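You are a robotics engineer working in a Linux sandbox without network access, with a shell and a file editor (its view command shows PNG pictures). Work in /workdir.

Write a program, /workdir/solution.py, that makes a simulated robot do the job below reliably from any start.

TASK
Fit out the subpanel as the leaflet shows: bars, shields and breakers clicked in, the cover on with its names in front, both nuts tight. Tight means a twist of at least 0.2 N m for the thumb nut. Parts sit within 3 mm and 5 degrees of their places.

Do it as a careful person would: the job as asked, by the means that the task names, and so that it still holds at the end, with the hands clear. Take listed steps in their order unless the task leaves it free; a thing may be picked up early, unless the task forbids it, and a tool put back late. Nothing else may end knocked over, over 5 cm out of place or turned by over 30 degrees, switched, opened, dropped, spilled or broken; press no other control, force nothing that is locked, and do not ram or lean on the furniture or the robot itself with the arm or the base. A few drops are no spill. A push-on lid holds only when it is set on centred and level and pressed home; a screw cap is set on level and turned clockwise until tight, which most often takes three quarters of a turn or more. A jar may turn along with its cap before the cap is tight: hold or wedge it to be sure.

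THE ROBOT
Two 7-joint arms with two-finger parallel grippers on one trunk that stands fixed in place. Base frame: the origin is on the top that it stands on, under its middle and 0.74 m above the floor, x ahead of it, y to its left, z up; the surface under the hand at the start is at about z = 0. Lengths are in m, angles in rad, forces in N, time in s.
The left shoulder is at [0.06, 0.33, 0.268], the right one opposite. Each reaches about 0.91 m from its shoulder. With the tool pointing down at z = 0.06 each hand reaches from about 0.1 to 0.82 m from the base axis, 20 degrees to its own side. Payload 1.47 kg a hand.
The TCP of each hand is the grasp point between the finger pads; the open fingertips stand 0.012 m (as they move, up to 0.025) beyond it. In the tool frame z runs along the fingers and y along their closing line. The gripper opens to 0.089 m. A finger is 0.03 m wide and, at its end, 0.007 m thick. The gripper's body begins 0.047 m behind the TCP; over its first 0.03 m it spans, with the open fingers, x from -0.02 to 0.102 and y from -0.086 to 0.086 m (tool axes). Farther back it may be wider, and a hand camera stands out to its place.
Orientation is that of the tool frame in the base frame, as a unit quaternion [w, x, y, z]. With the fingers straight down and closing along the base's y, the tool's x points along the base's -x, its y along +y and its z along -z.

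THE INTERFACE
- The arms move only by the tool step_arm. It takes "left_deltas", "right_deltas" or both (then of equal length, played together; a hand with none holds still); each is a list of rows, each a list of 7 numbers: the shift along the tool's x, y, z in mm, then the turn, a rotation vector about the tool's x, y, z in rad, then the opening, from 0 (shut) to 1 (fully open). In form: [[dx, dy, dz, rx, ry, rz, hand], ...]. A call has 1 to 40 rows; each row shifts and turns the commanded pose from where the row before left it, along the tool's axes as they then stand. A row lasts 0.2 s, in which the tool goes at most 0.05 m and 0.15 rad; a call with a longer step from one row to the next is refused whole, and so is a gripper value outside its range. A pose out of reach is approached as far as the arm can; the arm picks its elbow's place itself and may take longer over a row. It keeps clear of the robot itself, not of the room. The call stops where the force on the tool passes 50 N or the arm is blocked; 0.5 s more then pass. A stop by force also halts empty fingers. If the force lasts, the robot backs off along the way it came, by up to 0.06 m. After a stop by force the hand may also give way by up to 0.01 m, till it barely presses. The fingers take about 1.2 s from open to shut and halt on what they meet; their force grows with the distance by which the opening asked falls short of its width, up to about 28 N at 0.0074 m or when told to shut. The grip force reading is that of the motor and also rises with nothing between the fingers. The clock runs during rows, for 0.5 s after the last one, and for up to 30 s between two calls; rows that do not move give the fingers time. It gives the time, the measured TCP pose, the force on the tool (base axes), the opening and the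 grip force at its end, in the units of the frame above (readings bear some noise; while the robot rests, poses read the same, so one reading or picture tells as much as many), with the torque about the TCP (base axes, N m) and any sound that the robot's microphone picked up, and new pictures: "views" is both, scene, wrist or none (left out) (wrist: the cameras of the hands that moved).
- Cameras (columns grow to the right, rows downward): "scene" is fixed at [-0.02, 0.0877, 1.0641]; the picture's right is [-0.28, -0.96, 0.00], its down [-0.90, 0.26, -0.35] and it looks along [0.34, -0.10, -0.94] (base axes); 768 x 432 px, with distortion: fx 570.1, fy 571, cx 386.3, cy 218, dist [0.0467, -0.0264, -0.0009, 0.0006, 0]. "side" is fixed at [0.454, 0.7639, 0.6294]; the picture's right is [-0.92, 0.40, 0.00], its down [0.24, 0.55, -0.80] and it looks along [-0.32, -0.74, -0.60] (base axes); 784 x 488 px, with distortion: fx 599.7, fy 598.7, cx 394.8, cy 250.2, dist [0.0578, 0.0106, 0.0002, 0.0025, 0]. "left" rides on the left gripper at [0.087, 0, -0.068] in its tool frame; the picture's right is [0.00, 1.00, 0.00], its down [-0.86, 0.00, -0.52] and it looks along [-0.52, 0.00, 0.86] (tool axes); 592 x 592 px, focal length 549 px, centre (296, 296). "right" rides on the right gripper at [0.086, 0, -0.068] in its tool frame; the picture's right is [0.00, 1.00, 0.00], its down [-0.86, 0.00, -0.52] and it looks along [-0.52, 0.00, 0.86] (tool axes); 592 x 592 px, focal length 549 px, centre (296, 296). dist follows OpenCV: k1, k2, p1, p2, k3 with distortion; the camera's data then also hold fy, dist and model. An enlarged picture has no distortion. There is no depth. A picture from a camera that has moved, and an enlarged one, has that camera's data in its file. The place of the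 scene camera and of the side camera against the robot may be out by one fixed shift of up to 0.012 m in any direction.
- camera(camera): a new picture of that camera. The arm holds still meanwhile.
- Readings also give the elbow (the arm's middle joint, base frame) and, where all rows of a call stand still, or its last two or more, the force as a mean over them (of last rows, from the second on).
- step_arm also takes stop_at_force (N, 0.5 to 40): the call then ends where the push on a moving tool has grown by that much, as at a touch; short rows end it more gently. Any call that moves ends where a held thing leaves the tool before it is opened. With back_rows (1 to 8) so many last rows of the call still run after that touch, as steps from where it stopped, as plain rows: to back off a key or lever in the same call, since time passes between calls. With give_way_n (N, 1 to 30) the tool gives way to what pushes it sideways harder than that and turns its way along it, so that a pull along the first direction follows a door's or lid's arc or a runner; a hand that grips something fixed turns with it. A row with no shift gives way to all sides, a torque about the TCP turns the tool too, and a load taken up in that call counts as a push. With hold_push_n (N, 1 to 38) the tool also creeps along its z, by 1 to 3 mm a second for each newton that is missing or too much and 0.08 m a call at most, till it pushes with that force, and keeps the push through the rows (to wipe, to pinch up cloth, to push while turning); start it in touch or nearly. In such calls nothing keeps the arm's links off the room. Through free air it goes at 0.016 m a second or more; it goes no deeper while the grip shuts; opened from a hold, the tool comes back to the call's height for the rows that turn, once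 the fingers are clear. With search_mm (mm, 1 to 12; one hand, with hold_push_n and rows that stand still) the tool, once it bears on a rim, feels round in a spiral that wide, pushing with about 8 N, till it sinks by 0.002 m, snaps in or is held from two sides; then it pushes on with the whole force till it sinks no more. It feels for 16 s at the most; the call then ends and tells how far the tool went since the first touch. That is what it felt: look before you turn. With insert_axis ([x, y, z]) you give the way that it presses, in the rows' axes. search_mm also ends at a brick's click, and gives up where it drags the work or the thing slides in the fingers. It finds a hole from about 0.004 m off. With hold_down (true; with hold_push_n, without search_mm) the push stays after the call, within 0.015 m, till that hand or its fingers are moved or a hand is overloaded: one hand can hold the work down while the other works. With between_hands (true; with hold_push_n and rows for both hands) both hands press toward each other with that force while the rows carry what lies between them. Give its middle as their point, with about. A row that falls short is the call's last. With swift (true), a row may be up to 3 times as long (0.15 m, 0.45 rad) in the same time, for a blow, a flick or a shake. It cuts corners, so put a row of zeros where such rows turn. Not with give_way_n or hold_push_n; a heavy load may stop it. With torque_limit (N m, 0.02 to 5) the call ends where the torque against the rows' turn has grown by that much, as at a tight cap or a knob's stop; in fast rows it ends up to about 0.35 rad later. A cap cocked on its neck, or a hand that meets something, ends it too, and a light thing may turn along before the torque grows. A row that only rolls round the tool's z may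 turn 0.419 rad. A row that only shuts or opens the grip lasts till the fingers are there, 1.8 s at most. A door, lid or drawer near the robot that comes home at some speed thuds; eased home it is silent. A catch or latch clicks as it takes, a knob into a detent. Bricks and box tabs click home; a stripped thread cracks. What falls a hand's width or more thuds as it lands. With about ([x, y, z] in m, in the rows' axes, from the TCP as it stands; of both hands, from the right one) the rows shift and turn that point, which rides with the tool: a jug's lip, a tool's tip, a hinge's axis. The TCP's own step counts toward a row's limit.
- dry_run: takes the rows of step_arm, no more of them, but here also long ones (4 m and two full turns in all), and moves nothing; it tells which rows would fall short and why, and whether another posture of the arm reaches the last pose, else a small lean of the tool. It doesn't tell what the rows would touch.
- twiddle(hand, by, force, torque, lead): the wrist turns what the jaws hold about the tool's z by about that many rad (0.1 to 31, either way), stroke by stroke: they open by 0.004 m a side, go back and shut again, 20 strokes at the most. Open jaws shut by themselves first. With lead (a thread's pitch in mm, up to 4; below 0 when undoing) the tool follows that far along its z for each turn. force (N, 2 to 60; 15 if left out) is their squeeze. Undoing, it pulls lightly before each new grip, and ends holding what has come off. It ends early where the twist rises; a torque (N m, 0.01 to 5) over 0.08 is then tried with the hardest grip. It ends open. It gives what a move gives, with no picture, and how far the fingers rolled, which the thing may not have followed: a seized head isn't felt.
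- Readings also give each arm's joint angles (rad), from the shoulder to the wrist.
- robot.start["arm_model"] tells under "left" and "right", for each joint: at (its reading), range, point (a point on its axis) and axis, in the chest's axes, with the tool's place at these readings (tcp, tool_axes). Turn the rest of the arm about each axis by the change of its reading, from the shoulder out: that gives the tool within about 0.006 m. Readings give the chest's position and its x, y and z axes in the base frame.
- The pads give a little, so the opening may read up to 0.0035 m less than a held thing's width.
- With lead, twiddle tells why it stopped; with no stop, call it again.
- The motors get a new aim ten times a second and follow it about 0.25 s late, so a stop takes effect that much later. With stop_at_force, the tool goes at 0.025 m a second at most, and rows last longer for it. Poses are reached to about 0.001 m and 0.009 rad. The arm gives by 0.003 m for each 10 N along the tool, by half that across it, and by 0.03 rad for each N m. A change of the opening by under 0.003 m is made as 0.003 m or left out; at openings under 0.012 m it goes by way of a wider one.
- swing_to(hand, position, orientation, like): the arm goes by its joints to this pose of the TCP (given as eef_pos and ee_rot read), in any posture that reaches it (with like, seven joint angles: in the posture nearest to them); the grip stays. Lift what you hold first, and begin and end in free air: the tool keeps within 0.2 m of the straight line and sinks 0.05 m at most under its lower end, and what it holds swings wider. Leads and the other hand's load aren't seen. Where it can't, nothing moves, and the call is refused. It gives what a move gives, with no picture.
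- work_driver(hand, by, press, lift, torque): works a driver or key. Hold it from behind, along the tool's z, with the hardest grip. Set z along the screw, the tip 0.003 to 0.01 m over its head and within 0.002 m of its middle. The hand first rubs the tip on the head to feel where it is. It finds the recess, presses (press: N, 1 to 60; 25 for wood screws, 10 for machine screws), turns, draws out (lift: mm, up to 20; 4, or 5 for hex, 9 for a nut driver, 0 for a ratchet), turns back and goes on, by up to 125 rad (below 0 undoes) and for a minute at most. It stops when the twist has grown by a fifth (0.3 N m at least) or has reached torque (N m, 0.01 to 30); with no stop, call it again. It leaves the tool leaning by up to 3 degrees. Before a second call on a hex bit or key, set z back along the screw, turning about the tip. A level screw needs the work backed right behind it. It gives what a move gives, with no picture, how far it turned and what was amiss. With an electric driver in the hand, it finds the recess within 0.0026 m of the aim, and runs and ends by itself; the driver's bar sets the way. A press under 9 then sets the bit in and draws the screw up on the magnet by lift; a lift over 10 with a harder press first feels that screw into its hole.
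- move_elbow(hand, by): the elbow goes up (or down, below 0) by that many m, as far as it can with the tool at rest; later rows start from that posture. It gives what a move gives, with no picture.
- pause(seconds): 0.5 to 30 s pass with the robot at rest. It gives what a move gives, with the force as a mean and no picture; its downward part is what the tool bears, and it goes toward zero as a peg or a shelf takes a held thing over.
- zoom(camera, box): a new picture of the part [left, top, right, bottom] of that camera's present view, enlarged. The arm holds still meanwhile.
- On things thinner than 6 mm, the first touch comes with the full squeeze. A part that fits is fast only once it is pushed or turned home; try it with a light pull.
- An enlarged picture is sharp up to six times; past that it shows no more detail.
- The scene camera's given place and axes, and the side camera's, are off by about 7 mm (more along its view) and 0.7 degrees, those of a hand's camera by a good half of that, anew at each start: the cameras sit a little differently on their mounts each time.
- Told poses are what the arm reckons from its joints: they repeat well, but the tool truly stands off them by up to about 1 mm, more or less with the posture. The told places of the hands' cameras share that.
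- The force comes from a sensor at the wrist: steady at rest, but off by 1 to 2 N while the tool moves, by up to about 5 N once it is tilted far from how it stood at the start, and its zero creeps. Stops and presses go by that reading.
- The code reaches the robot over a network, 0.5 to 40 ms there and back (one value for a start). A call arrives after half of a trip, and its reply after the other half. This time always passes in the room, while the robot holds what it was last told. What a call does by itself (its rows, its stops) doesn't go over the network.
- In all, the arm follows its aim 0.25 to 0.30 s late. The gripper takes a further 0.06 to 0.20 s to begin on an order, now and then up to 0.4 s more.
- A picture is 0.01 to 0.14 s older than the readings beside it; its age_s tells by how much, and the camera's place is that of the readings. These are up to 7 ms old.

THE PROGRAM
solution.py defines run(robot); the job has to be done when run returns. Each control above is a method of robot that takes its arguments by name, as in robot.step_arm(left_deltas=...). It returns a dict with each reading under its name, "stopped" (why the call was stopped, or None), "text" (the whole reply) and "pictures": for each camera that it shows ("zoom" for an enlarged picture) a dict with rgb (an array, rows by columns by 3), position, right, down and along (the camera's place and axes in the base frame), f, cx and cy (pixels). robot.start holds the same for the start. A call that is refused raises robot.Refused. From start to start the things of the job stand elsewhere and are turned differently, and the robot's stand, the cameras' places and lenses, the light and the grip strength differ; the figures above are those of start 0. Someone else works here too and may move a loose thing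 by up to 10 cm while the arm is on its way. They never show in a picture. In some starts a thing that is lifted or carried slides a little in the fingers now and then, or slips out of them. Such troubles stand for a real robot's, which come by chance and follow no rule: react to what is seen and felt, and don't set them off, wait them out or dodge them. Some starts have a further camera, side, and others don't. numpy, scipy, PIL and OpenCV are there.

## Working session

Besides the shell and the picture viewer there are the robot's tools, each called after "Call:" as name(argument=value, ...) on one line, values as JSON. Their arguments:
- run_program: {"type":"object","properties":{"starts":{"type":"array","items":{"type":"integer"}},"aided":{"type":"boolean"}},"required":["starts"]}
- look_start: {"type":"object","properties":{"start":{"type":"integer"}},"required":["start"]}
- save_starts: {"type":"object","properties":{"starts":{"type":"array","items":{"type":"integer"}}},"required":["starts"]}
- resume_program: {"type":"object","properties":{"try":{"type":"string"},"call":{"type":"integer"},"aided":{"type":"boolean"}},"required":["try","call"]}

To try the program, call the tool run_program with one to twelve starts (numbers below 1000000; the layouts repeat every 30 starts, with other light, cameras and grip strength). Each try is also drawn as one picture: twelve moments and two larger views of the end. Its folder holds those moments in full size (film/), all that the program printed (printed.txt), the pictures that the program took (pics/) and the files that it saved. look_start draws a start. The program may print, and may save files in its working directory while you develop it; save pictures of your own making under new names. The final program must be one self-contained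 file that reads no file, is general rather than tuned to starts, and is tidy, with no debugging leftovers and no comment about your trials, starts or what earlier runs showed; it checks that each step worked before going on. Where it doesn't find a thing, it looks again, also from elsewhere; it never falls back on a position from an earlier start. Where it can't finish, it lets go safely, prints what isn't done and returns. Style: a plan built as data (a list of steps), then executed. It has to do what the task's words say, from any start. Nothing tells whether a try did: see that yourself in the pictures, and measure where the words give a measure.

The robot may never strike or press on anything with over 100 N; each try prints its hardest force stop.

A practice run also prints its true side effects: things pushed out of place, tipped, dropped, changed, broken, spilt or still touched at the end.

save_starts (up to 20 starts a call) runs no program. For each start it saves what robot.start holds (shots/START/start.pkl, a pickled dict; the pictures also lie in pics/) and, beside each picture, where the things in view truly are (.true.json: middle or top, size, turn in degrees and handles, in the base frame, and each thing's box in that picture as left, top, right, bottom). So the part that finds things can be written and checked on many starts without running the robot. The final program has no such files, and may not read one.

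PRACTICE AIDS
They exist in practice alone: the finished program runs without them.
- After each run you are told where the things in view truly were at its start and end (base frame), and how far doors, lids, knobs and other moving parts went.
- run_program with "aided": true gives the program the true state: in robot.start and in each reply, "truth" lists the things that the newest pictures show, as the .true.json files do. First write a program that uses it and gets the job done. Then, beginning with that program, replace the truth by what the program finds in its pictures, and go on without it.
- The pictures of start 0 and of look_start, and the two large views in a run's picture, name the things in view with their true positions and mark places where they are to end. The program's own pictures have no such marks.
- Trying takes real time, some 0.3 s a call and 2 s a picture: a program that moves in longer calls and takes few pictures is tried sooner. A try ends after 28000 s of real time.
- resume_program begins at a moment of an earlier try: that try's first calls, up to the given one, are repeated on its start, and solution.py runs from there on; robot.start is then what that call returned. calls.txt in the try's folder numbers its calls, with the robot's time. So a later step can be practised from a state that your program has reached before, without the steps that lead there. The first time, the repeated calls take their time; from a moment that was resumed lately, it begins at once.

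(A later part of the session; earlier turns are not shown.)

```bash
                    if dim > 0.8 * bright and view.sample("foreign", pixels).mean() < 0.15:
                        given.append(spots[i])
                        yield spots[i]
                        break


E
cat > ../src/f_skills.py <<'E'
# ---------------------------------------------------------------- moving and looking

class Mover:
    """Moves the hands about the bench and keeps its picture of the bench up to date."""

    def __init__(self, robot):
        self.robot = robot
        self.arms = [Arm(robot, "left"), Arm(robot, "right")]
        self.bench = Bench(self.arms)

    def check(self, arm, stopped=None):
        """Keeps track of the load after a move, and raises Trouble if the move went wrong."""
        thing = arm.load
        if thing:
            thing.pose = arm.pose @ inverse(arm.grip.tool)
            if abs(arm.opening - arm.grip.width) > 4.5:
                thing.lost, arm.load = True, None
                raise Trouble(f"the {thing.kind.name} is not in the fingers")
        if stopped:
            raise Trouble(f"the {arm.side} arm was stopped ({stopped})")

    def move(self, arm, *goals, **options):
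        self.check(arm, arm.move(*goals, **options))

    def routes(self, arm, goal):
        """Lists of poses to swing through, the more direct ones first."""
        choices = itertools.product((0, 50, 110, 190), (0, 50, 110, 190), (0, 150))
        for rise, drop, detour in sorted(choices, key=sum):
            stops = [shift(z=rise) @ arm.pose, shift(z=drop) @ goal]
            if detour:
                heading = np.mean([arm.chain.attitude(stop)[1] for stop in stops])
                middle = (stops[0][1, 3] + stops[1][1, 3]) / 2
                stops.insert(1, shift(370, middle, 260) @ turn(Z * heading) @ DOWN)
            postures, strains = arm.chain.solve(stops)
            if not rise:
                postures[0], strains[0] = arm.joints, 0
            if np.isfinite(strains).all():
                yield stops, postures

    def travel(self, arm, goal):
        """Takes the hand through free air to a pose, rising over what is in the way."""
        hand, at = self.bench.other(arm).solid
        points = np.vstack([self.bench.points(arm, arm.load), apply(at, hand.skin)])
        at_ends = np.array(list(self.bench.room_along(arm, [arm.pose, goal], points))) - 2

        def clear(tools, wanted):
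            away = norm(np.array(tools)[:, None, :3, 3] - [arm.pose[:3, 3], goal[:3, 3]], axis=2)
            needs = (at_ends + away * wanted / 150).min(1).clip(None, wanted)
            return all(map(np.greater, self.bench.room_along(arm, tools, points), needs))

        step = step_between(arm.pose, goal)
        if norm(step[:3]) < 150 and norm(step[3:]) < 0.3 and clear(arm.path([goal], 15), 20):
            return self.move(arm, goal)
        for wanted in (20, 8):
            for stops, postures in self.routes(arm, goal):
                legs = [np.linspace(first, last, int(np.abs(last - first).max() / 0.06) + 2)
                        for first, last in zip(postures, postures[1:])]
                if (clear(arm.chain.forward(np.vstack(legs))[0], wanted)
                        and self.follow(arm, stops, postures)):
                    return None if np.allclose(stops[-1], goal) else self.move(arm, goal)
        raise Trouble(f"the {arm.side} hand has no free way")

    def follow(self, arm, stops, postures):
        """Swings through the stops; tells whether the robot took that route."""
        if not np.allclose(stops[0], arm.pose):
            self.move(arm, stops[0])
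        for stop, joints in zip(stops[1:], postures[1:]):
            stopped = arm.swing_to(stop, joints)
            if str(stopped).startswith("refused"):
                return False
            self.check(arm, stopped)
        return True

    def rise(self, arm, height):
        if arm.pose[2, 3] < height - 5:
            self.move(arm, shift(z=height - arm.pose[2, 3]) @ arm.pose, stride=20)

    def park(self, arm):
        """Takes a hand out of the other's way; a load stays over the table."""
        x, y, z = (330, 470, 200) if arm.load else (140, 590, 290)
        rest = shift(x, arm.sign * y, z) @ turn(Z * (180 + arm.sign * 60) * DEG) @ DOWN
        if norm(step_between(arm.pose, rest)) > 20:
            self.travel(arm, rest)

    def observe(self, arm, target, distance, slant, bearings):
        """Views of a target from as many of these bearings, in degrees, as the arm can take."""
        self.park(self.bench.other(arm))
        if not arm.load:
            arm.open_to(FULL_OPENING)
        facing = np.pi + arm.chain.bearing(shift(*target) @ DOWN)
        for bearing in bearings:
            tool = viewpoint(target, distance, facing + arm.sign * bearing * DEG, slant * DEG)
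            if (np.isfinite(arm.chain.solve([tool])[1][0])
                    and min(self.bench.room_along(arm, [tool], self.bench.points(arm, arm.load))) > 15):
                self.travel(arm, tool)
                yield arm.look()

    def scout(self, target):
        """The free arm that is nearest to a target."""
        return min(self.arms, key=lambda arm: (bool(arm.load), norm(target - arm.chain.shoulder)))

    def hunt(self, things):
        """Looks for lost things, first where they were last known to be, then everywhere."""
        tried, views = [], []
        sweep = [np.array([x, y, 0.0]) for x in (300, 120) for y in (0, 260, -260, 500, -500)]
        while any(thing.lost for thing in things):
            hints = [np.r_[thing.middle[:2], 0] for thing in things if thing.lost]
            targets = [target for target in hints + sorted(sweep, key=lambda at: norm(at - hints[0]))
                       if all(norm(target - old) > 60 for old in tried)]
            if not targets:
                names = ", ".join(thing.kind.name for thing in things if thing.lost)
                raise Trouble(f"not found: {names}")
            tried.append(targets[0])
            looks = self.observe(self.scout(targets[0]), targets[0], 430, 12, (-90, 45, 135, 0))
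            fresh = list(itertools.islice(looks, 2))
            self.bench.spot_lost(fresh, things)
            views += fresh
        return views

    def expect(self, kinds, near):
        """Enters things that are yet to be found, with the place to look first."""
        things = [Thing(kind, shift(*near)) for kind in kinds]
        for thing in things:
            thing.lost = True
        self.bench.things += things
        return things

    def survey(self):
        """Finds all things, calibrates the hand cameras on the box and reads the leaflet."""
        bench = self.bench
        for arm in self.arms:
            x, _, z = arm.pose[:3, 3]
            arm.move(shift(min(0, 380 - x), 0, max(0, 300 - z)) @ arm.pose)
        box, = self.expect([BOX], (310, 20, 0))
        self.hunt([box])
        order = self.read_leaflet()
        for arm in self.arms:
            views = list(self.observe(arm, box.pose[:3, 3] + 20 * Z, 300, 25, (-135, -45, 45, 135)))
            arm.mount, box.pose = calibrate(views, BOX_SHAPE, box.pose)
            kinds = [COVER, NEUTRAL_BAR, GROUND_BAR] if arm.sign > 0 else order + 2 * [SHIELD, NUT]
            bench.views += views + self.hunt(self.expect(kinds, (290, box.pose[1, 3] + arm.sign * 290, 0)))
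        for arm in self.arms[1:]:
            bench.views += self.observe(arm, (480, box.pose[1, 3] - 330, 0), 430, 20, (-90, 90))
        bench.fixtures = np.vstack([bench.fixtures, find_cloth(bench.views, bench.solids())])
        return order

    def read_leaflet(self):
        """Finds the leaflet behind the box and reads the order of the breakers from it."""
        arm, middle = self.arms[0], self.bench.box.pose[1, 3]
        leaflet, = self.expect([LEAFLET], (570, middle, 0))
        for aside in (-70, -150, 60, -280, 200):
            self.travel(arm, viewpoint((540, middle + aside, 100), 480, -20 * DEG * 0, 40 * DEG))
            view = arm.look()
            self.bench.spot_lost([view], [leaflet])
            order = None if leaflet.lost else read_order(view, leaflet.pose)
            if order:
                return order
        raise Trouble("the leaflet could not be read")

    def sight(self, view, thing, doubt):
        """Checks that a thing is where it should be, and notes its pose exactly."""
        screens = self.bench.solids(thing)
        seen = [examine([view], thing.kind, thing.pose @ flip, doubt, screens)
                for flip in [np.eye(4), *thing.kind.lookalikes]]
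        best = max(seen, key=lambda one: merit(one) + 0.03 * (one is seen[0]))
        if best.support < 0.45:
            thing.lost = True
            raise Trouble(f"the {thing.kind.name} is not where it was")
        thing.pose = best.pose

    def sight_box(self, view):
        self.sight(view, self.bench.box, slack(1.5, 1, 0.2, 0.7))


# ---------------------------------------------------------------- handling

HAND_OVER_COST, SET_DOWN_COST = 3.0, 9.0


class Handler(Mover):
    """Takes things up and changes the grip on them until they can go to their seats."""

    def take(self, arm, thing, grip, tool):
        """Looks closely at a thing, then grips it."""
        arm.open_to(grip.width + GAP)
        self.travel(arm, tool @ shift(z=-STANDOFF))
        view, before = arm.look(), thing.pose
        view.screens.append(self.bench.other(arm).solid)
        self.sight(view, thing, slack(2, 2, 1, 3))
        change = thing.pose @ inverse(before)
        if norm(turn_of(change)) > 0.3:
            raise Trouble(f"the {thing.kind.name} lies another way")
        self.move(arm, change @ tool @ shift(z=-45))
        self.move(arm, change @ tool, stride=4, stop_at_force=8)
        arm.open_to(0)
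        arm.load, arm.grip = thing, grip._replace(tool=inverse(thing.pose) @ arm.pose)
        self.check(arm)

    def gauge(self, arm, view):
        """Measures how the load sits in the fingers; it may have slid."""
        thing, screens = arm.load, self.bench.solids(arm.load)
        seen = [examine([view], thing.kind, thing.pose,
                        slack_in(arm.pose, (slide, 0.6, slide), (1, 2 * slide, 1)), screens)
                for slide in (1.5, 5)]
        best = max(seen, key=lambda one: merit(one) + 0.03 * (one is seen[0]))
        if best.support > 0.35:
            thing.pose = best.pose
            arm.grip = arm.grip._replace(tool=inverse(best.pose) @ arm.pose)

    def let_go(self, arm):
        arm.open_to(arm.grip.width + GAP)
        arm.load = None
        self.move(arm, arm.pose @ shift(z=-STANDOFF), stride=20)

    def seat_cost(self, arm, thing, grip, seat):
        """How awkward it is to bring a thing to its seat in this grip."""
        if grip.tool[2, 2] > -np.cos(32 * DEG):
            return np.inf
        return self.bench.best_tool(arm, thing, grip, seat)[0]

    def meetings(self, giver, thing, given, taken):
        """Poses of a thing in the air at which both hands have it, each from its own side."""
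        ahead = unit(given.tool[:3, 2] - taken.tool[:3, 2])
        up = -unit(given.tool[:3, 2] + taken.tool[:3, 2] - 1e-3 * given.tool[:3, 0])
        axes = shift(*thing.shape.middle)
        axes[:3, :3] = np.stack([ahead, np.cross(up, ahead), up], 1)
        return [shift(x, giver.sign * y, 180) @ turn(Z * (heading - giver.sign * 90) * DEG)
                @ turn(Y * tilt * DEG) @ inverse(axes)
                for x, y, heading, tilt in lattice((280, 360), (0, 190), (0, -35, 35), (0, -15, 15))]

    def plan_hand_over(self, giver, thing, given, seat):
        """The cost, the other hand's grip and the thing's pose for a hand-over."""
        taker, best = self.bench.other(giver), (np.inf, None, None)
        in_the_way = apply(given.tool, hand_shape(round(given.width + GAP)).skin)
        for taken in thing.kind.grips:
            if (not taken.firm or taken.penalty >= best[0]
                    or given.tool[:3, 2] @ taken.tool[:3, 2] > 0.35):
                continue
            cost = taken.penalty + crowding(taken.tool, taken.width, in_the_way)
            if cost < best[0]:
                cost += self.seat_cost(taker, thing, taken, seat)
            if cost >= best[0]:
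                continue
            poses = np.array(self.meetings(giver, thing, given, taken))
            hands = (giver, given), (taker, taken)
            strains = sum(arm.chain.solve(poses @ grip.tool @ way)[1] / 4
                          for arm, grip in hands for way in APPROACH[::3])
            strains += ramp(norm((poses[:, :3, 3] - self.bench.box.middle)[:, :2], axis=1), 200, 120)
            for i in np.argsort(strains):
                if cost + strains[i] < best[0] and all(
                        crowding(poses[i] @ grip.tool, grip.width,
                                 self.bench.points(arm, thing), BOARD) < 0.2 for arm, grip in hands):
                    best = cost + strains[i], taken, poses[i]
        return best

    def hand_over(self, giver, taken, pose):
        thing, taker = giver.load, self.bench.other(giver)
        self.travel(giver, pose @ giver.grip.tool)
        self.gauge(giver, giver.look())
        self.take(taker, thing, taken, thing.pose @ taken.tool)
        self.let_go(giver)
        self.park(giver)

    def set_down(self, arm):
        """Puts the load on a free spot, upright if the grip allows it."""
        thing, grip, options = arm.load, arm.grip, []
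        points = self.bench.points(arm, thing)
        for rank, spot in enumerate(itertools.islice(self.bench.free_spots(arm, thing), 4)):
            for order, group in enumerate(thing.kind.stances):
                tools = [shift(*spot) @ pose @ twin @ grip.tool
                         for pose in group for twin in thing.kind.twins]
                cost, index = easiest(arm, tools, grip.width, points, 0)
                options.append((cost + 0.5 * rank + 2 * order + 2 * tools[index][2, 2], tools[index]))
        cost, tool = min(options, key=lambda option: option[0], default=(np.inf, None))
        if np.isinf(cost):
            raise Trouble(f"there is no free spot for the {thing.kind.name}")
        self.park(self.bench.other(arm))
        self.travel(arm, shift(z=STANDOFF) @ tool)
        self.move(arm, shift(z=BOARD + 4) @ tool, stride=4, stop_at_force=8)
        arm.move(shift(z=-2) @ tool, stride=0.7, stop_at_force=4)
        self.check(arm)
        self.let_go(arm)
        self.sight(arm.look(), thing, slack(2, 2, 1, 3))

    def pick(self, kind, seat):
        """Lifts the thing of this kind that has the easiest way to the seat."""
        ways = []
        for thing, arm, grip in itertools.product(self.bench.all(kind), self.arms, kind.grips):
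            cost, tool = self.bench.best_tool(arm, thing, grip, thing.pose)
            ways.append((cost + grip.penalty, arm, thing, grip, tool))
        least, best = np.inf, None
        for cost, arm, thing, grip, tool in sorted(ways, key=lambda way: way[0]):
            if cost >= least:
                break
            onward = min(SET_DOWN_COST, self.seat_cost(arm, thing, grip, seat))
            if HAND_OVER_COST < min(onward, least - cost):
                onward = min(onward, HAND_OVER_COST + self.plan_hand_over(arm, thing, grip, seat)[0])
            if cost + onward < least:
                least, best = cost + onward, (arm, thing, grip, tool)
        if best is None:
            raise Trouble(f"no grip reaches the {kind.name}")
        arm = best[0]
        self.park(self.bench.other(arm))
        self.take(*best)
        self.move(arm, shift(z=STANDOFF) @ arm.pose, stride=15)
        return arm

    def fetch(self, kind, seat):
        """Gets a thing of this kind into a hand that can bring it to the seat."""
        for _ in range(5):
            arm = next((arm for arm in self.arms if arm.load), None) or self.pick(kind, seat)
            if np.isfinite(self.seat_cost(arm, arm.load, arm.grip, seat)):
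                return arm
            cost, taken, pose = self.plan_hand_over(arm, arm.load, arm.grip, seat)
            if np.isfinite(cost):
                self.hand_over(arm, taken, pose)
            else:
                self.set_down(arm)
        raise Trouble(f"no grip on the {kind.name} reaches its seat")


E
cat > ../src/g_job.py <<'E'
# ---------------------------------------------------------------- fitting

SEATED, PITCH, STROKE, TIGHT = 3.2, 1.0, 2.4, 0.3


class Fitter(Handler):
    """Fits the parts into the box."""

    def seat_of(self, step):
        return self.bench.box.pose @ step.seat

    def resting(self, step):
        """The part that already lies loose in the step's seat, if there is one."""
        for thing, twin in itertools.product(self.bench.all(step.kind), step.kind.twins):
            off = step_between(self.seat_of(step) @ twin, thing.pose)
            if (all(arm.load is not thing for arm in self.arms) and norm(off[:2]) < 3
                    and off[2] < step.proud + 4 and norm(off[3:]) < 0.15):
                return thing
        return None

    def aim(self, arm, step):
        """The tool pose that puts the load into its seat, as near to the present one as can be."""
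        return min((self.seat_of(step) @ twin @ arm.grip.tool for twin in step.kind.twins),
                   key=lambda tool: norm(step_between(arm.pose, tool)[3:]))

    def lower(self, step):
        """Brings a part into its seat and keeps hold of it."""
        arm = self.fetch(step.kind, self.seat_of(step))
        thing = arm.load
        goal = self.bench.best_tool(arm, thing, arm.grip, self.seat_of(step))[1]
        self.park(self.bench.other(arm))
        if step.kind is COVER:
            aside = 2 * (self.seat_of(step) - goal)[:2, 3]
            self.travel(arm, shift(*aside, 130) @ goal)
        else:
            self.travel(arm, shift(z=STANDOFF) @ goal)
        view = arm.look()
        self.gauge(arm, view)
        self.sight_box(view)
        if np.isinf(self.seat_cost(arm, thing, arm.grip, self.seat_of(step))):
            raise Trouble(f"the {thing.kind.name} sits askew in the fingers")
        goal, aside = self.aim(arm, step), step.aside * self.bench.box.pose[:2, 0]
        arm.clicked = False
        self.move(arm, shift(*aside, STANDOFF - 5) @ goal, stride=20)
        self.move(arm, shift(*aside, step.depth + 6) @ goal, shift(z=step.depth + 3) @ goal,
                  stride=4, stop_at_force=8)
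        arm.move(shift(z=step.depth + 2) @ goal, shift(z=step.proud - 1) @ goal,
                 stride=0.7, stop_at_force=5)
        self.check(arm)
        if (arm.pose - goal)[2, 3] > step.proud + SEATED:
            arm.push_down(10, 10, search_mm=4)
            self.check(arm)
        if (arm.pose - goal)[2, 3] > step.proud + SEATED:
            raise Trouble(f"the {thing.kind.name} does not go into its seat")
        return arm

    def poke(self, thing, step):
        """Presses a part home with the tips of the shut fingers."""
        thing.pose = self.seat_of(step)
        cost, tool, arm = min(((*self.bench.best_tool(arm, thing, poke, thing.pose), arm)
                               for arm in self.arms for poke in thing.kind.pokes),
                              key=lambda way: way[0] + norm(way[2].pose[:3, 3] - thing.middle) / 200)
        if np.isinf(cost):
            raise Trouble(f"no finger reaches the {thing.kind.name}")
        self.park(self.bench.other(arm))
        arm.open_to(0)
        self.travel(arm, shift(z=50) @ tool)
        arm.clicked = False
        arm.move(shift(z=5) @ tool, stride=4, stop_at_force=6)
        arm.push_down(38, 12, give_way_n=2)
        height = (arm.pose - tool)[2, 3]
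        self.move(arm, shift(z=50) @ arm.pose, stride=20)
        if not arm.clicked or height > SEATED:
            raise Trouble(f"the {thing.kind.name} did not click")

    def click_in(self, step):
        thing = self.resting(step)
        if thing is None:
            arm = self.lower(step)
            thing = arm.load
            arm.push_down(38 if arm.grip.firm else 12, 10, give_way_n=2)
            thing.pose = self.seat_of(step)
            self.let_go(arm)
            if arm.clicked:
                return thing
        self.poke(thing, step)
        return thing

    def lay_on(self, step):
        if self.resting(step) is None:
            arm = self.lower(step)
            cover = arm.load
            self.let_go(arm)
            view = next(self.observe(arm, cover.middle, 330, 25, (0, 90, -90)))
            self.sight(view, cover, slack(2, 2, 1, 1))
        if self.resting(step) is None:
            raise Trouble("the cover does not lie on the box")
        return self.resting(step)

    def screw_on(self, step):
        nut = self.resting(step)
        if nut is None:
            arm = self.lower(step)
            nut = arm.load
            self.let_go(arm)
        grip, home = NUT.grips[0], self.seat_of(step)
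        ways = [turn(Z * share * STROKE) for share in (-0.6, -0.3, 0.3, 0.6)] + APPROACH
        cost, tool, arm = min(((*self.bench.best_tool(arm, nut, grip, nut.pose, ways), arm)
                               for arm in self.arms),
                              key=lambda way: way[0] + norm(way[2].pose[:3, 3] - nut.middle) / 1000)
        if np.isinf(cost):
            raise Trouble("no hand has room to turn the nut")
        self.park(self.bench.other(arm))
        self.take(arm, nut, grip, tool)
        arm.load = None
        arm.open_to(grip.width + GAP)
        self.run_down(arm, grip.width)
        for _ in range(4):
            stopped = arm.call(self.robot.twiddle, hand=arm.side, by=STROKE / 2, lead=PITCH,
                               torque=TIGHT)
            if stopped:
                break
        nut.pose = arm.pose @ inverse(arm.grip.tool)
        self.move(arm, shift(z=STANDOFF) @ arm.pose, stride=20)
        self.sight(arm.look(), nut, slack(0.5, 2, 0.5, 1))
        if "rose" not in str(stopped) or (nut.pose - home)[2, 3] > 2.5:
            raise Trouble("the nut is not tight")
        return nut

    def run_down(self, arm, width):
        """Turns a nut stroke by stroke, to either side of the hand's heading, till it bears."""
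        def stroke(angle, opening, lead=0.0):
            count, hand = int(abs(angle) / 0.4) + 1, opening / FULL_OPENING
            row = [0, 0, lead * angle / count / (2 * np.pi), 0, 0, angle / count, hand]
            return [[0, 0, 0, 0, 0, 0, hand]] + count * [row]

        middle = arm.pose
        arm.play(stroke(-STROKE / 2, width + GAP))
        for _ in range(12):
            if arm.play(2 * (stroke(STROKE, 0, PITCH) + stroke(-STROKE, width + GAP)),
                        torque_limit=0.12):
                break
        arm.play(stroke(float(turn_of(inverse(arm.pose) @ middle)[2]), width + GAP))

    def recover(self):
        """Gets the hands into free air and finds what was lost."""
        if all(arm.load for arm in self.arms):
            self.let_go(self.arms[0])
        for arm in self.arms:
            if not arm.load and arm.grip and arm.asked == 0:
                arm.open_to(max(arm.opening, arm.grip.width) + GAP)
            self.rise(arm, 170)
        self.hunt(self.bench.lost)

    def carry_out(self, step, attempts=6):
        """Does a step, trying again after trouble."""
        for attempt in range(attempts):
            try:
                if attempt:
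                    self.recover()
                part = step.action(self, step)
            except Trouble as trouble:
                print(f"{step.title}: {trouble}")
            else:
                self.bench.things.remove(part)
                self.bench.box.attach(part, step.seat)
                return
        raise Trouble(f"{step.title} failed {attempts} times")

    def clear_hands(self):
        """Puts down whatever is held and takes the hands away."""
        for arm in sorted(self.arms, key=lambda arm: bool(arm.load)):
            try:
                self.rise(arm, 170)
                if arm.load:
                    self.set_down(arm)
                self.park(arm)
            except Trouble as trouble:
                print(f"While clearing the {arm.side} hand: {trouble}")


# ---------------------------------------------------------------- the job

Step = namedtuple("Step", "title action kind seat depth proud aside", defaults=(0.0, 0.0))


def make_plan(breakers):
    """The leaflet's steps. A seat is a part's final pose in the box's frame; the part enters it
    over depth, rests proud of it until it is turned, and comes down aside of its neighbour."""
    plan = [Step(f"{kind.name} in the {colour} socket", Fitter.click_in, kind,
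                 shift(*SOCKETS[colour], SOCKET_FLOOR), depth=5)
            for kind, colour in ((NEUTRAL_BAR, "white"), (GROUND_BAR, "green"))]
    plan += [Step(f"shield on lug {i}", Fitter.click_in, SHIELD, shift(*at, LUG_FOOT), depth=13)
             for i, at in enumerate(LUGS, 1)]
    plan += [Step(f"{kind.name} in slot {i}", Fitter.click_in, kind,
                  shift(x, 0, SLOT_FLOOR) @ turn(Z * np.pi / 2), depth=5, aside=1.5)
             for i, (kind, x) in enumerate(zip(breakers, SLOTS), 1)]
    plan += [Step("cover on", Fitter.lay_on, COVER, shift(z=RIM), depth=18)]
    plan += [Step(f"nut {i} tight", Fitter.screw_on, NUT, shift(*at, RIM + PLATE), depth=13, proud=6)
             for i, at in enumerate(STUDS, 1)]
    return plan


def run(robot):
    fitter, plan = Fitter(robot), None
    try:
        plan = make_plan(fitter.survey())
        while plan:
            fitter.carry_out(plan[0])
            plan.pop(0)
        print("The subpanel is fitted out.")
    except Trouble as trouble:
        print(f"Stopping: {trouble}.")
        print("Not done:", "; ".join(step.title for step in plan) if plan else "the whole job")
    finally:
        fitter.clear_hands()
E
cat > t_full.py <<'E'
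NAMES={'subpanel box':'box','panel cover':'cover','lug shield':'lug shield','thumb nut':'thumb nut','neutral bar':'neutral bar','ground bar':'ground bar','fifteen amp breaker':'15 A breaker','twenty amp breaker':'20 A breaker','thirty amp breaker':'30 A breaker'}
OBS=[]; _W=[]
_print=print
def print(*a,**k):
    _print(*a,**k)
    if 'file' not in k: log('!!',*a)
def terr(name,shape,pose):
    T=[t for t in (_W[0].robot.truth or []) if NAMES.get(t['name'])==name]; c=apply(pose,shape.middle)
    if not T: return ''
    t=min(T,key=lambda t:norm(np.array(t['centre'])*1000-c)); return f"ERR {(c-np.array(t['centre'])*1000).round(1)} tilt {t['tilt']}/{np.arccos(np.clip(pose[2,2],-1,1))/DEG:.0f}"
def wrap_(cls,name,before=None,after=None):
    fn=getattr(cls,name)
    def w(self,*a,**k):
        t0=_tm.process_time(); x=before(self,*a,**k) if before else None
        r=fn(self,*a,**k)
        if after: after(self,r,x,_tm.process_time()-t0,*a,**k)
        return r
    setattr(cls,name,w)
def _lk(s,v,x,t): v.call=s.robot.n; v.hand=[(a.opening,a.pose) for a in _W[0].arms]; OBS.append(dict(call=v.call,side=s.side,mount=s.mount,hand=v.hand,things=[(t.kind.name,t.pose,t.lost) for t in _W[0].bench.things],done=list(_DONE))); _pk.dump(OBS,open('obs.pkl','wb'))
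_DONE=[]; _V=[0]
wrap_(Arm,'look',after=_lk)
wrap_(Thing,'attach',lambda s,p,seat:_DONE.append((p.kind.name,seat)))
wrap_(Mover,'__init__',after=lambda s,*a:_W.append(s))
wrap_(Fitter,'carry_out',lambda s,step:log('==',step.title,f'cpu {_tm.process_time():.0f}'))
_examine=examine
def examine(views,kind,pose,doubt,screens):
    r=_examine(views,kind,pose,doubt,screens)
    if not _V[0]: log('   fit',kind.name,fstep(step_between(pose,r.pose)),f'{r.colour:.2f}/{r.support:.2f}',terr(kind.name,kind.shape,r.pose))
    return r
def _sg(s,r,x,t,views,kind,n):
    _V[0]=0; log('   sightings',kind.name,f'{t:.1f}s',' | '.join(f"{q.colour:.2f}/{q.support:.2f} {apply(q.pose,kind.shape.middle).round().astype(int)}" for q in r[:n+3]))
wrap_(Bench,'sightings',lambda *a:_V.__setitem__(0,1),_sg)
wrap_(Bench,'spot_lost',lambda s,v,th:[t for t in th if t.lost],lambda s,r,x,t,*a:[log('   found' if not q.lost else '   still lost',q.kind.name,q.middle.round(1),terr(q.kind.name,q.shape,q.pose)) for q in x])
wrap_(Handler,'take',lambda s,arm,th,g,tool:log('  take',arm.side,th.kind.name,th.middle.round(),'w',g.width,'dir',g.tool[:3,2].round(2),f'cpu {_tm.process_time():.0f}'))
wrap_(Handler,'hand_over',lambda s,g,t,p:log('  hand_over',fmt(p)))
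wrap_(Handler,'set_down',lambda s,a:log('  set_down'))
wrap_(Mover,'survey',after=lambda s,r,x,t:log('survey',f'{t:.0f}s',[k.name[:2] for k in r],[fmt(a.mount) for a in s.arms],'cloth',len(s.bench.fixtures)-len(s.bench.posts.skin),s.bench.fixtures[len(s.bench.posts.skin):].min(0,initial=999),s.bench.fixtures[len(s.bench.posts.skin):].max(0,initial=-999)))
_run=run
def run(robot):
    try: _run(Spy(robot))
    except Exception: log(_tb.format_exc()); raise
E
./build.sh full
```

```text
(no output)
```

Call:
run_program(starts=[1], aided=true)

```text
start 1: the program ran to its end; ended at 307 s after 561 calls; force stops 0; side effects: sp neutral is still touched; picture: runs/011_start1/film.png
truly, at the start (base frame, m): subpanel box middle [0.299, 0.015, 0.036], turned -95.0 degrees; panel cover middle [0.34, 0.315, 0.037], turned -85.0 degrees; neutral bar middle [0.184, 0.226, 0.015], turned -174.0 degrees; ground bar middle [0.19, 0.356, 0.02], turned -85.0 degrees; lug shield middle [0.189, -0.22, 0.019], turned -88.0 degrees; lug shield middle [0.191, -0.28, 0.019], turned -88.0 degrees; thirty amp breaker middle [0.386, -0.273, 0.039], turned -88.0 degrees; twenty amp breaker middle [0.274, -0.338, 0.039], turned -88.0 degrees; fifteen amp breaker middle [0.389, -0.397, 0.039], turned -88.0 degrees; fifteen amp breaker middle [0.271, -0.214, 0.039], turned -88.0 degrees; twenty amp breaker middle [0.384, -0.211, 0.039], turned -88.0 degrees; thirty amp breaker middle [0.273, -0.276, 0.039], turned -88.0 degrees; twenty amp breaker middle [0.387, -0.335, 0.039], turned -88.0 degrees; fifteen amp breaker middle [0.277, -0.415, 0.021], turned 66.0 degrees; thumb nut middle [0.2, -0.333, 0.017], turned -122.0 degrees; thumb nut middle [0.194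, -0.4, 0.017], turned -88.0 degrees
truly, at the end (base frame, m): subpanel box middle [0.299, 0.015, 0.036], turned -95.0 degrees; panel cover middle [0.34, 0.315, 0.037], turned -85.0 degrees; neutral bar middle [0.332, -0.142, 0.748], turned -146.0 degrees; ground bar middle [0.19, 0.356, 0.02], turned -85.0 degrees; lug shield middle [0.189, -0.22, 0.019], turned -88.0 degrees; lug shield middle [0.191, -0.28, 0.019], turned -88.0 degrees; thirty amp breaker middle [0.386, -0.273, 0.039], turned -88.0 degrees; twenty amp breaker middle [0.274, -0.338, 0.039], turned -88.0 degrees; fifteen amp breaker middle [0.389, -0.397, 0.039], turned -88.0 degrees; fifteen amp breaker middle [0.271, -0.214, 0.039], turned -88.0 degrees; twenty amp breaker middle [0.384, -0.211, 0.039], turned -88.0 degrees; thirty amp breaker middle [0.273, -0.276, 0.039], turned -88.0 degrees; twenty amp breaker middle [0.387, -0.335, 0.039], turned -88.0 degrees; fifteen amp breaker middle [0.277, -0.415, 0.021], turned 66.0 degrees; thumb nut middle [0.2, -0.333, 0.017], turned -122.0 degrees; thumb nut middle [0.194, -0.4, 0.017], turned -88.0 degrees
neutral bar in the white socket: the left hand has no free way
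neutral bar in the white socket: the left hand has no free way
neutral bar in the white socket: the left hand has no free way
neutral bar in the white socket: the left hand has no free way
neutral bar in the white socket: the left hand has no free way
neutral bar in the white socket: the left hand has no free way
Stopping: neutral bar in the white socket failed 6 times.
Not done: neutral bar in the white socket; ground bar in the green socket; shield on lug 1; shield on lug 2; 30 A breaker in slot 1; 20 A breaker in slot 2; 15 A breaker in slot 3; 15 A breaker in slot 4; 20 A breaker in slot 5; 30 A breaker in slot 6; 20 A breaker in slot 7; 15 A breaker in slot 8; cover on; nut 1 tight; nut 2 tight
While clearing the left hand: the left hand has no free way
```

```bash
cd /workdir; L=runs/011_start1/log.txt; grep -vE "^  #" $L | cut -c1-260 | head -90
```

```text
   sightings box 2.6s 0.84/0.54 [296  13  42] | 0.76/0.50 [302  16  42]
   found box [296.2  13.3  42.3] ERR [-2.8 -1.7  6.3] tilt 0/0
   sightings leaflet 0.3s 0.66/0.83 [579 -35 138]
   found leaflet [578.8 -34.6 138.5] 
   sightings cover 2.1s 0.88/0.85 [340 315  37] | 0.88/0.86 [340 315  37] | 0.88/0.85 [340 315  37] | 0.58/0.67 [342 295  37]
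   sightings neutral bar 1.8s 0.80/0.83 [183 226  10] | 0.34/0.61 [185 357   9] | 0.35/0.59 [185 357  10] | 0.37/0.49 [184 357   2]
   sightings ground bar 2.4s 0.55/0.59 [186 357  10] | 0.55/0.59 [186 357  10] | 0.53/0.59 [185 357   9] | 0.42/0.55 [184 365   9]
   found cover [340.  315.4  37.2] ERR [-0.   0.4  0.2] tilt 0/0
   found neutral bar [183.  226.    9.8] ERR [-1.   0.  -5.2] tilt 90/90
   found ground bar [185.7 356.9  10.1] ERR [-4.3  0.9 -9.9] tilt 0/0
   sightings 30 A breaker 3.5s 0.68/0.79 [ 385 -273   39] | 0.68/0.78 [ 385 -273   39] | 0.60/0.76 [ 271 -276   39] | 0.60/0.76 [ 271 -276   39] | 0.23/0.92 [ 276 -416   19]
   sightings 20 A breaker 4.1s 0.78/0.85 [ 387 -335   38] | 0.75/0.86 [ 383 -210   39] | 0.75/0.86 [ 383 -210   39] | 0.75/0.86 [ 383 -210   39] | 0.76/0.85 [ 273 -338   38] | 0.76/0.84 [ 273 -338   38]
   sightings 15 A breaker 3.4s 0.84/0.92 [ 276 -416   19] | 0.84/0.90 [ 276 -416   19] | 0.81/0.76 [ 270 -214   39] | 0.81/0.76 [ 270 -214   39] | 0.57/0.84 [ 389 -397   37] | 0.57/0.83 [ 389 -397   37]
   sightings lug shield 1.4s 0.88/0.84 [ 189 -280   18] | 0.88/0.83 [ 189 -280   18] | 0.88/0.83 [ 189 -280   18] | 0.86/0.80 [ 187 -220   18] | 0.86/0.80 [ 187 -220   18]
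   sightings thumb nut 0.6s 0.76/0.83 [ 199 -333   16] | 0.77/0.77 [ 193 -400   16] | 0.76/0.77 [ 193 -400   16]
   found 30 A breaker [ 271.4 -276.2   38.7] ERR [-1.6 -0.2 -0.3] tilt 0/0
   found 20 A breaker [ 273.4 -338.4   38.3] ERR [-0.6 -0.4 -0.7] tilt 0/0
   found 15 A breaker [ 388.8 -397.4   37. ] ERR [-0.2 -0.4 -2. ] tilt 0/0
   found 15 A breaker [ 269.6 -214.2   39. ] ERR [-1.4 -0.2  0. ] tilt 0/0
   found 20 A breaker [ 382.6 -210.5   38.9] ERR [-1.4  0.5 -0.1] tilt 0/1
   found 30 A breaker [ 384.5 -272.6   39. ] ERR [-1.5  0.4 -0. ] tilt 0/0
   found 20 A breaker [ 386.8 -334.9   37.7] ERR [-0.2  0.1 -1.3] tilt 0/1
   found 15 A breaker [ 276.4 -416.1   19.1] ERR [-0.6 -1.1 -1.9] tilt 90/91
   found lug shield [ 187.3 -219.8   17.6] ERR [-1.7  0.2 -1.4] tilt 0/0
   found thumb nut [ 193.  -400.2   15.6] ERR [-1.  -0.2 -1.4] tilt 0/0
   found lug shield [ 189.3 -279.9   17.7] ERR [-1.7  0.1 -1.3] tilt 0/0
   found thumb nut [ 198.9 -332.8   16. ] ERR [-1.1  0.2 -1. ] tilt 0/0
survey 25s ['30', '20', '15', '15', '20', '30', '20', '15'] ['[-1.4  2.   6.3] r[0.  0.2 0.1]', '[ 3.9 -1.3  2.1] r[-0.5 -0.2 -0.2]'] cloth 2234 [ 490. -480.   10.] [680. 320. 120.]
== neutral bar in the white socket cpu 26
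  take right neutral bar [183. 226.  10.] w 70 dir [ 0.   -0.97  0.26] cpu 32
   fit neutral bar [-0.97  0.76  4.31] [ 0.36 -0.24  0.26] 0.74/0.92 ERR [-2.   0.8 -0.9] tilt 90/90
  hand_over [ 366.1 -198.7  175.6] r[  26.1  -82.6 -123.8]
   fit neutral bar [-1.01  0.47  0.57] [-0.72 -0.35  0.64] 0.21/0.93 ERR [-2.5  1.6  0.9] tilt 68/68
   fit neutral bar [-0.51  0.87  0.57] [-0.66 -0.38  0.09] 0.21/0.90 ERR [-1.9  2.1  0.9] tilt 68/68
  take left neutral bar [ 358. -189.  180.] w 8 dir [ 0.  0. -1.] cpu 32
   fit neutral bar [1.81 0.15 0.87] [ 1.64  0.59 -0.19] 0.26/0.75 ERR [-0.6  1.6  2.1] tilt 68/67
!! neutral bar in the white socket: the left hand has no free way
!! neutral bar in the white socket: the left hand has no free way
!! neutral bar in the white socket: the left hand has no free way
!! neutral bar in the white socket: the left hand has no free way
!! neutral bar in the white socket: the left hand has no free way
!! neutral bar in the white socket: the left hand has no free way
!! Stopping: neutral bar in the white socket failed 6 times.
!! Not done: neutral bar in the white socket; ground bar in the green socket; shield on lug 1; shield on lug 2; 30 A breaker in slot 1; 20 A breaker in slot 2; 15 A breaker in slot 3; 15 A breaker in slot 4; 20 A breaker in slot 5; 30 A breaker in slot 6; 20 A
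  set_down
!! While clearing the left hand: the left hand has no free way
```

```bash
cd /workdir; L=runs/011_start1/log.txt; grep -A34 "take right neutral" $L | cut -c1-200; grep -c REFUSED $L; grep REFUSED $L | cut -d' ' -f5- | sort | uniq -c
```

```text
  take right neutral bar [183. 226.  10.] w 70 dir [ 0.   -0.97  0.26] cpu 32
  #43 step_ r t99.0 p[ 483.  -389.7  320.7] F[-0.3, -0.2, 0.1] M[0.02, -0.02, 0.0] o76.8/0.1 q[-0.13 -0.2   0.08  2.   -0.18  1.32  1.53]  
  #44 swing r t101.2 p[185.8 199.2  95.7] F[-0.8, 0.0, 0.3] M[-0.01, -0.1, -0.01] o76.8/0.1 q[1.28 0.29 0.04 2.17 0.18 0.45 2.63] {'hand': 'right'} 
  #45 camera {'camera': 'right'} 
   fit neutral bar [-0.97  0.76  4.31] [ 0.36 -0.24  0.26] 0.74/0.92 ERR [-2.   0.8 -0.9] tilt 90/90
  #46 step_ r t102.1 p[184.1 206.2  77.2] F[-0.2, 0.1, 0.8] M[-0.02, -0.03, 0.01] o76.8/0.1 q[1.28 0.35 0.06 2.15 0.19 0.39 2.62]  
  #47 step_ r t105.0 p[183.  218.5  32.3] F[-0.2, -0.2, 0.6] M[0.02, -0.02, 0.01] o76.8/0.0 q[1.29 0.48 0.05 2.1  0.2  0.31 2.62] {'stop_at_force': 8} 
  #48 step_ r t106.7 p[182.8 218.7  32.8] F[-0.1, 0.0, 0.7] M[-0.01, -0.01, 0.01] o69.9/27.5 q[1.29 0.48 0.05 2.1  0.19 0.31 2.62]  
  #49 step_ r t108.2 p[182.4 218.6 103.1] F[-0.7, 0.5, 0.4] M[-0.08, -0.1, 0.01] o69.9/27.3 q[1.31 0.33 0.02 2.09 0.16 0.48 2.66]  
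  hand_over [ 366.1 -198.7  175.6] r[  26.1  -82.6 -123.8]
  #50 swing r t111.5 p[ 368.5 -202.2  244.4] F[-0.2, 0.5, -0.1] M[-0.05, -0.03, 0.05] o69.9/27.5 q[ 0.07 -0.22 -0.05  2.29  0.52  1.49  0.83] {'hand': 'right'} 
  #51 step_ r t112.4 p[ 368.  -201.8  193.7] F[-0.4, 0.1, 0.5] M[-0.06, -0.09, 0.02] o69.9/27.3 q[ 0.08 -0.16 -0.04  2.37  0.54  1.36  0.76]  
  #52 camera {'camera': 'right'} 
   fit neutral bar [-1.01  0.47  0.57] [-0.72 -0.35  0.64] 0.21/0.93 ERR [-2.5  1.6  0.9] tilt 68/68
   fit neutral bar [-0.51  0.87  0.57] [-0.66 -0.38  0.09] 0.21/0.90 ERR [-1.9  2.1  0.9] tilt 68/68
  take left neutral bar [ 358. -189.  180.] w 8 dir [ 0.  0. -1.] cpu 32
  #53 step_ l t114.3 p[140.1 589.9 289.5] F[0.0, 0.2, -0.1] M[-0.01, 0.01, 0.0] o14.8/0.1 q[-1.23 -0.73 -0.03  2.48 -0.02  1.39 -0.2 ]  
  #54 swing l t118.3 p[ 305.6 -116.8  216.1] F[1.5, -0.4, 1.2] M[0.16, 0.19, -0.16] o14.8/0.0 q[ 1.2   0.15  0.02  2.73  0.31 -0.94  1.49] {'hand': 'left'} 
  #55 camera {'camera': 'left'} 
   fit neutral bar [1.81 0.15 0.87] [ 1.64  0.59 -0.19] 0.26/0.75 ERR [-0.6  1.6  2.1] tilt 68/67
  #56 step_ l t119.1 p[ 322.8 -136.3  208.9] F[1.4, -0.5, 1.6] M[0.22, 0.23, -0.13] o14.8/0.1 q[ 1.18  0.22  0.    2.65  0.27 -0.9   1.48]  
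  #57 step_ l t122.0 p[ 346.6 -169.8  191.9] F[1.5, -0.7, 1.1] M[0.17, 0.19, -0.13] o14.8/0.2 q[ 1.19  0.34 -0.05  2.5   0.22 -0.86  1.51] {'stop_at_force': 8} 
  #58 step_ l t123.3 p[ 346.8 -169.3  190.9] F[1.8, 0.1, 1.2] M[0.19, 0.3, -0.16] o8.1/27.6 q[ 1.19  0.34 -0.05  2.5   0.22 -0.85  1.51]  
  #59 step_ r t124.5 p[ 368.3 -202.5  194.3] F[-0.4, 0.3, 0.4] M[-0.03, -0.08, 0.02] o76.8/0.0 q[ 0.08 -0.16 -0.04  2.37  0.54  1.36  0.76]  
  #60 step_ r t125.8 p[ 391.8 -237.2  249.3] F[-0.9, 0.3, 0.4] M[-0.05, -0.14, -0.01] o76.8/0.0 q[ 0.04 -0.14 -0.1   2.19  0.48  1.54  0.78]  
  #61 swing r t127.9 p[ 139.3 -590.3  289.9] F[-0.3, -0.2, -0.2] M[0.04, -0.04, 0.0] o76.8/0.1 q[-1.23 -0.72 -0.03  2.48 -0.02  1.39 -0.2 ] {'hand': 'right'} 
  #62 swing_to REFUSED it found no way there; nothing moved
  #63 swing_to REFUSED it found no way there; nothing moved
  #64 step_ l t129.1 p[ 345.5 -169.2  241.4] F[1.4, -0.3, 0.7] M[0.13, 0.17, -0.13] o8.1/27.5 q[ 1.21  0.18 -0.05  2.51  0.29 -0.71  1.44]  
  #65 swing_to REFUSED it found no way there; nothing moved
  #66 step_ l t130.0 p[ 345.1 -169.   291.1] F[1.6, -0.3, 1.2] M[0.18, 0.21, -0.17] o8.1/28.2 q[ 1.23  0.04 -0.04  2.48  0.41 -0.56  1.31]  
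  #67 swing_to REFUSED it found no way there; nothing moved
  #68 swing_to REFUSED it found no way there; nothing moved
  #69 step_ l t131.6 p[ 345.1 -168.8  401. ] F[1.5, -0.8, 0.6] M[0.18, 0.18, -0.12] o8.1/28.2 q[ 1.08 -0.1   0.23  2.1   1.61 -0.32  0.12]  
  #70 swing_to REFUSED it found no way there; nothing moved
300
    300 REFUSED it found no way there; nothing moved
```

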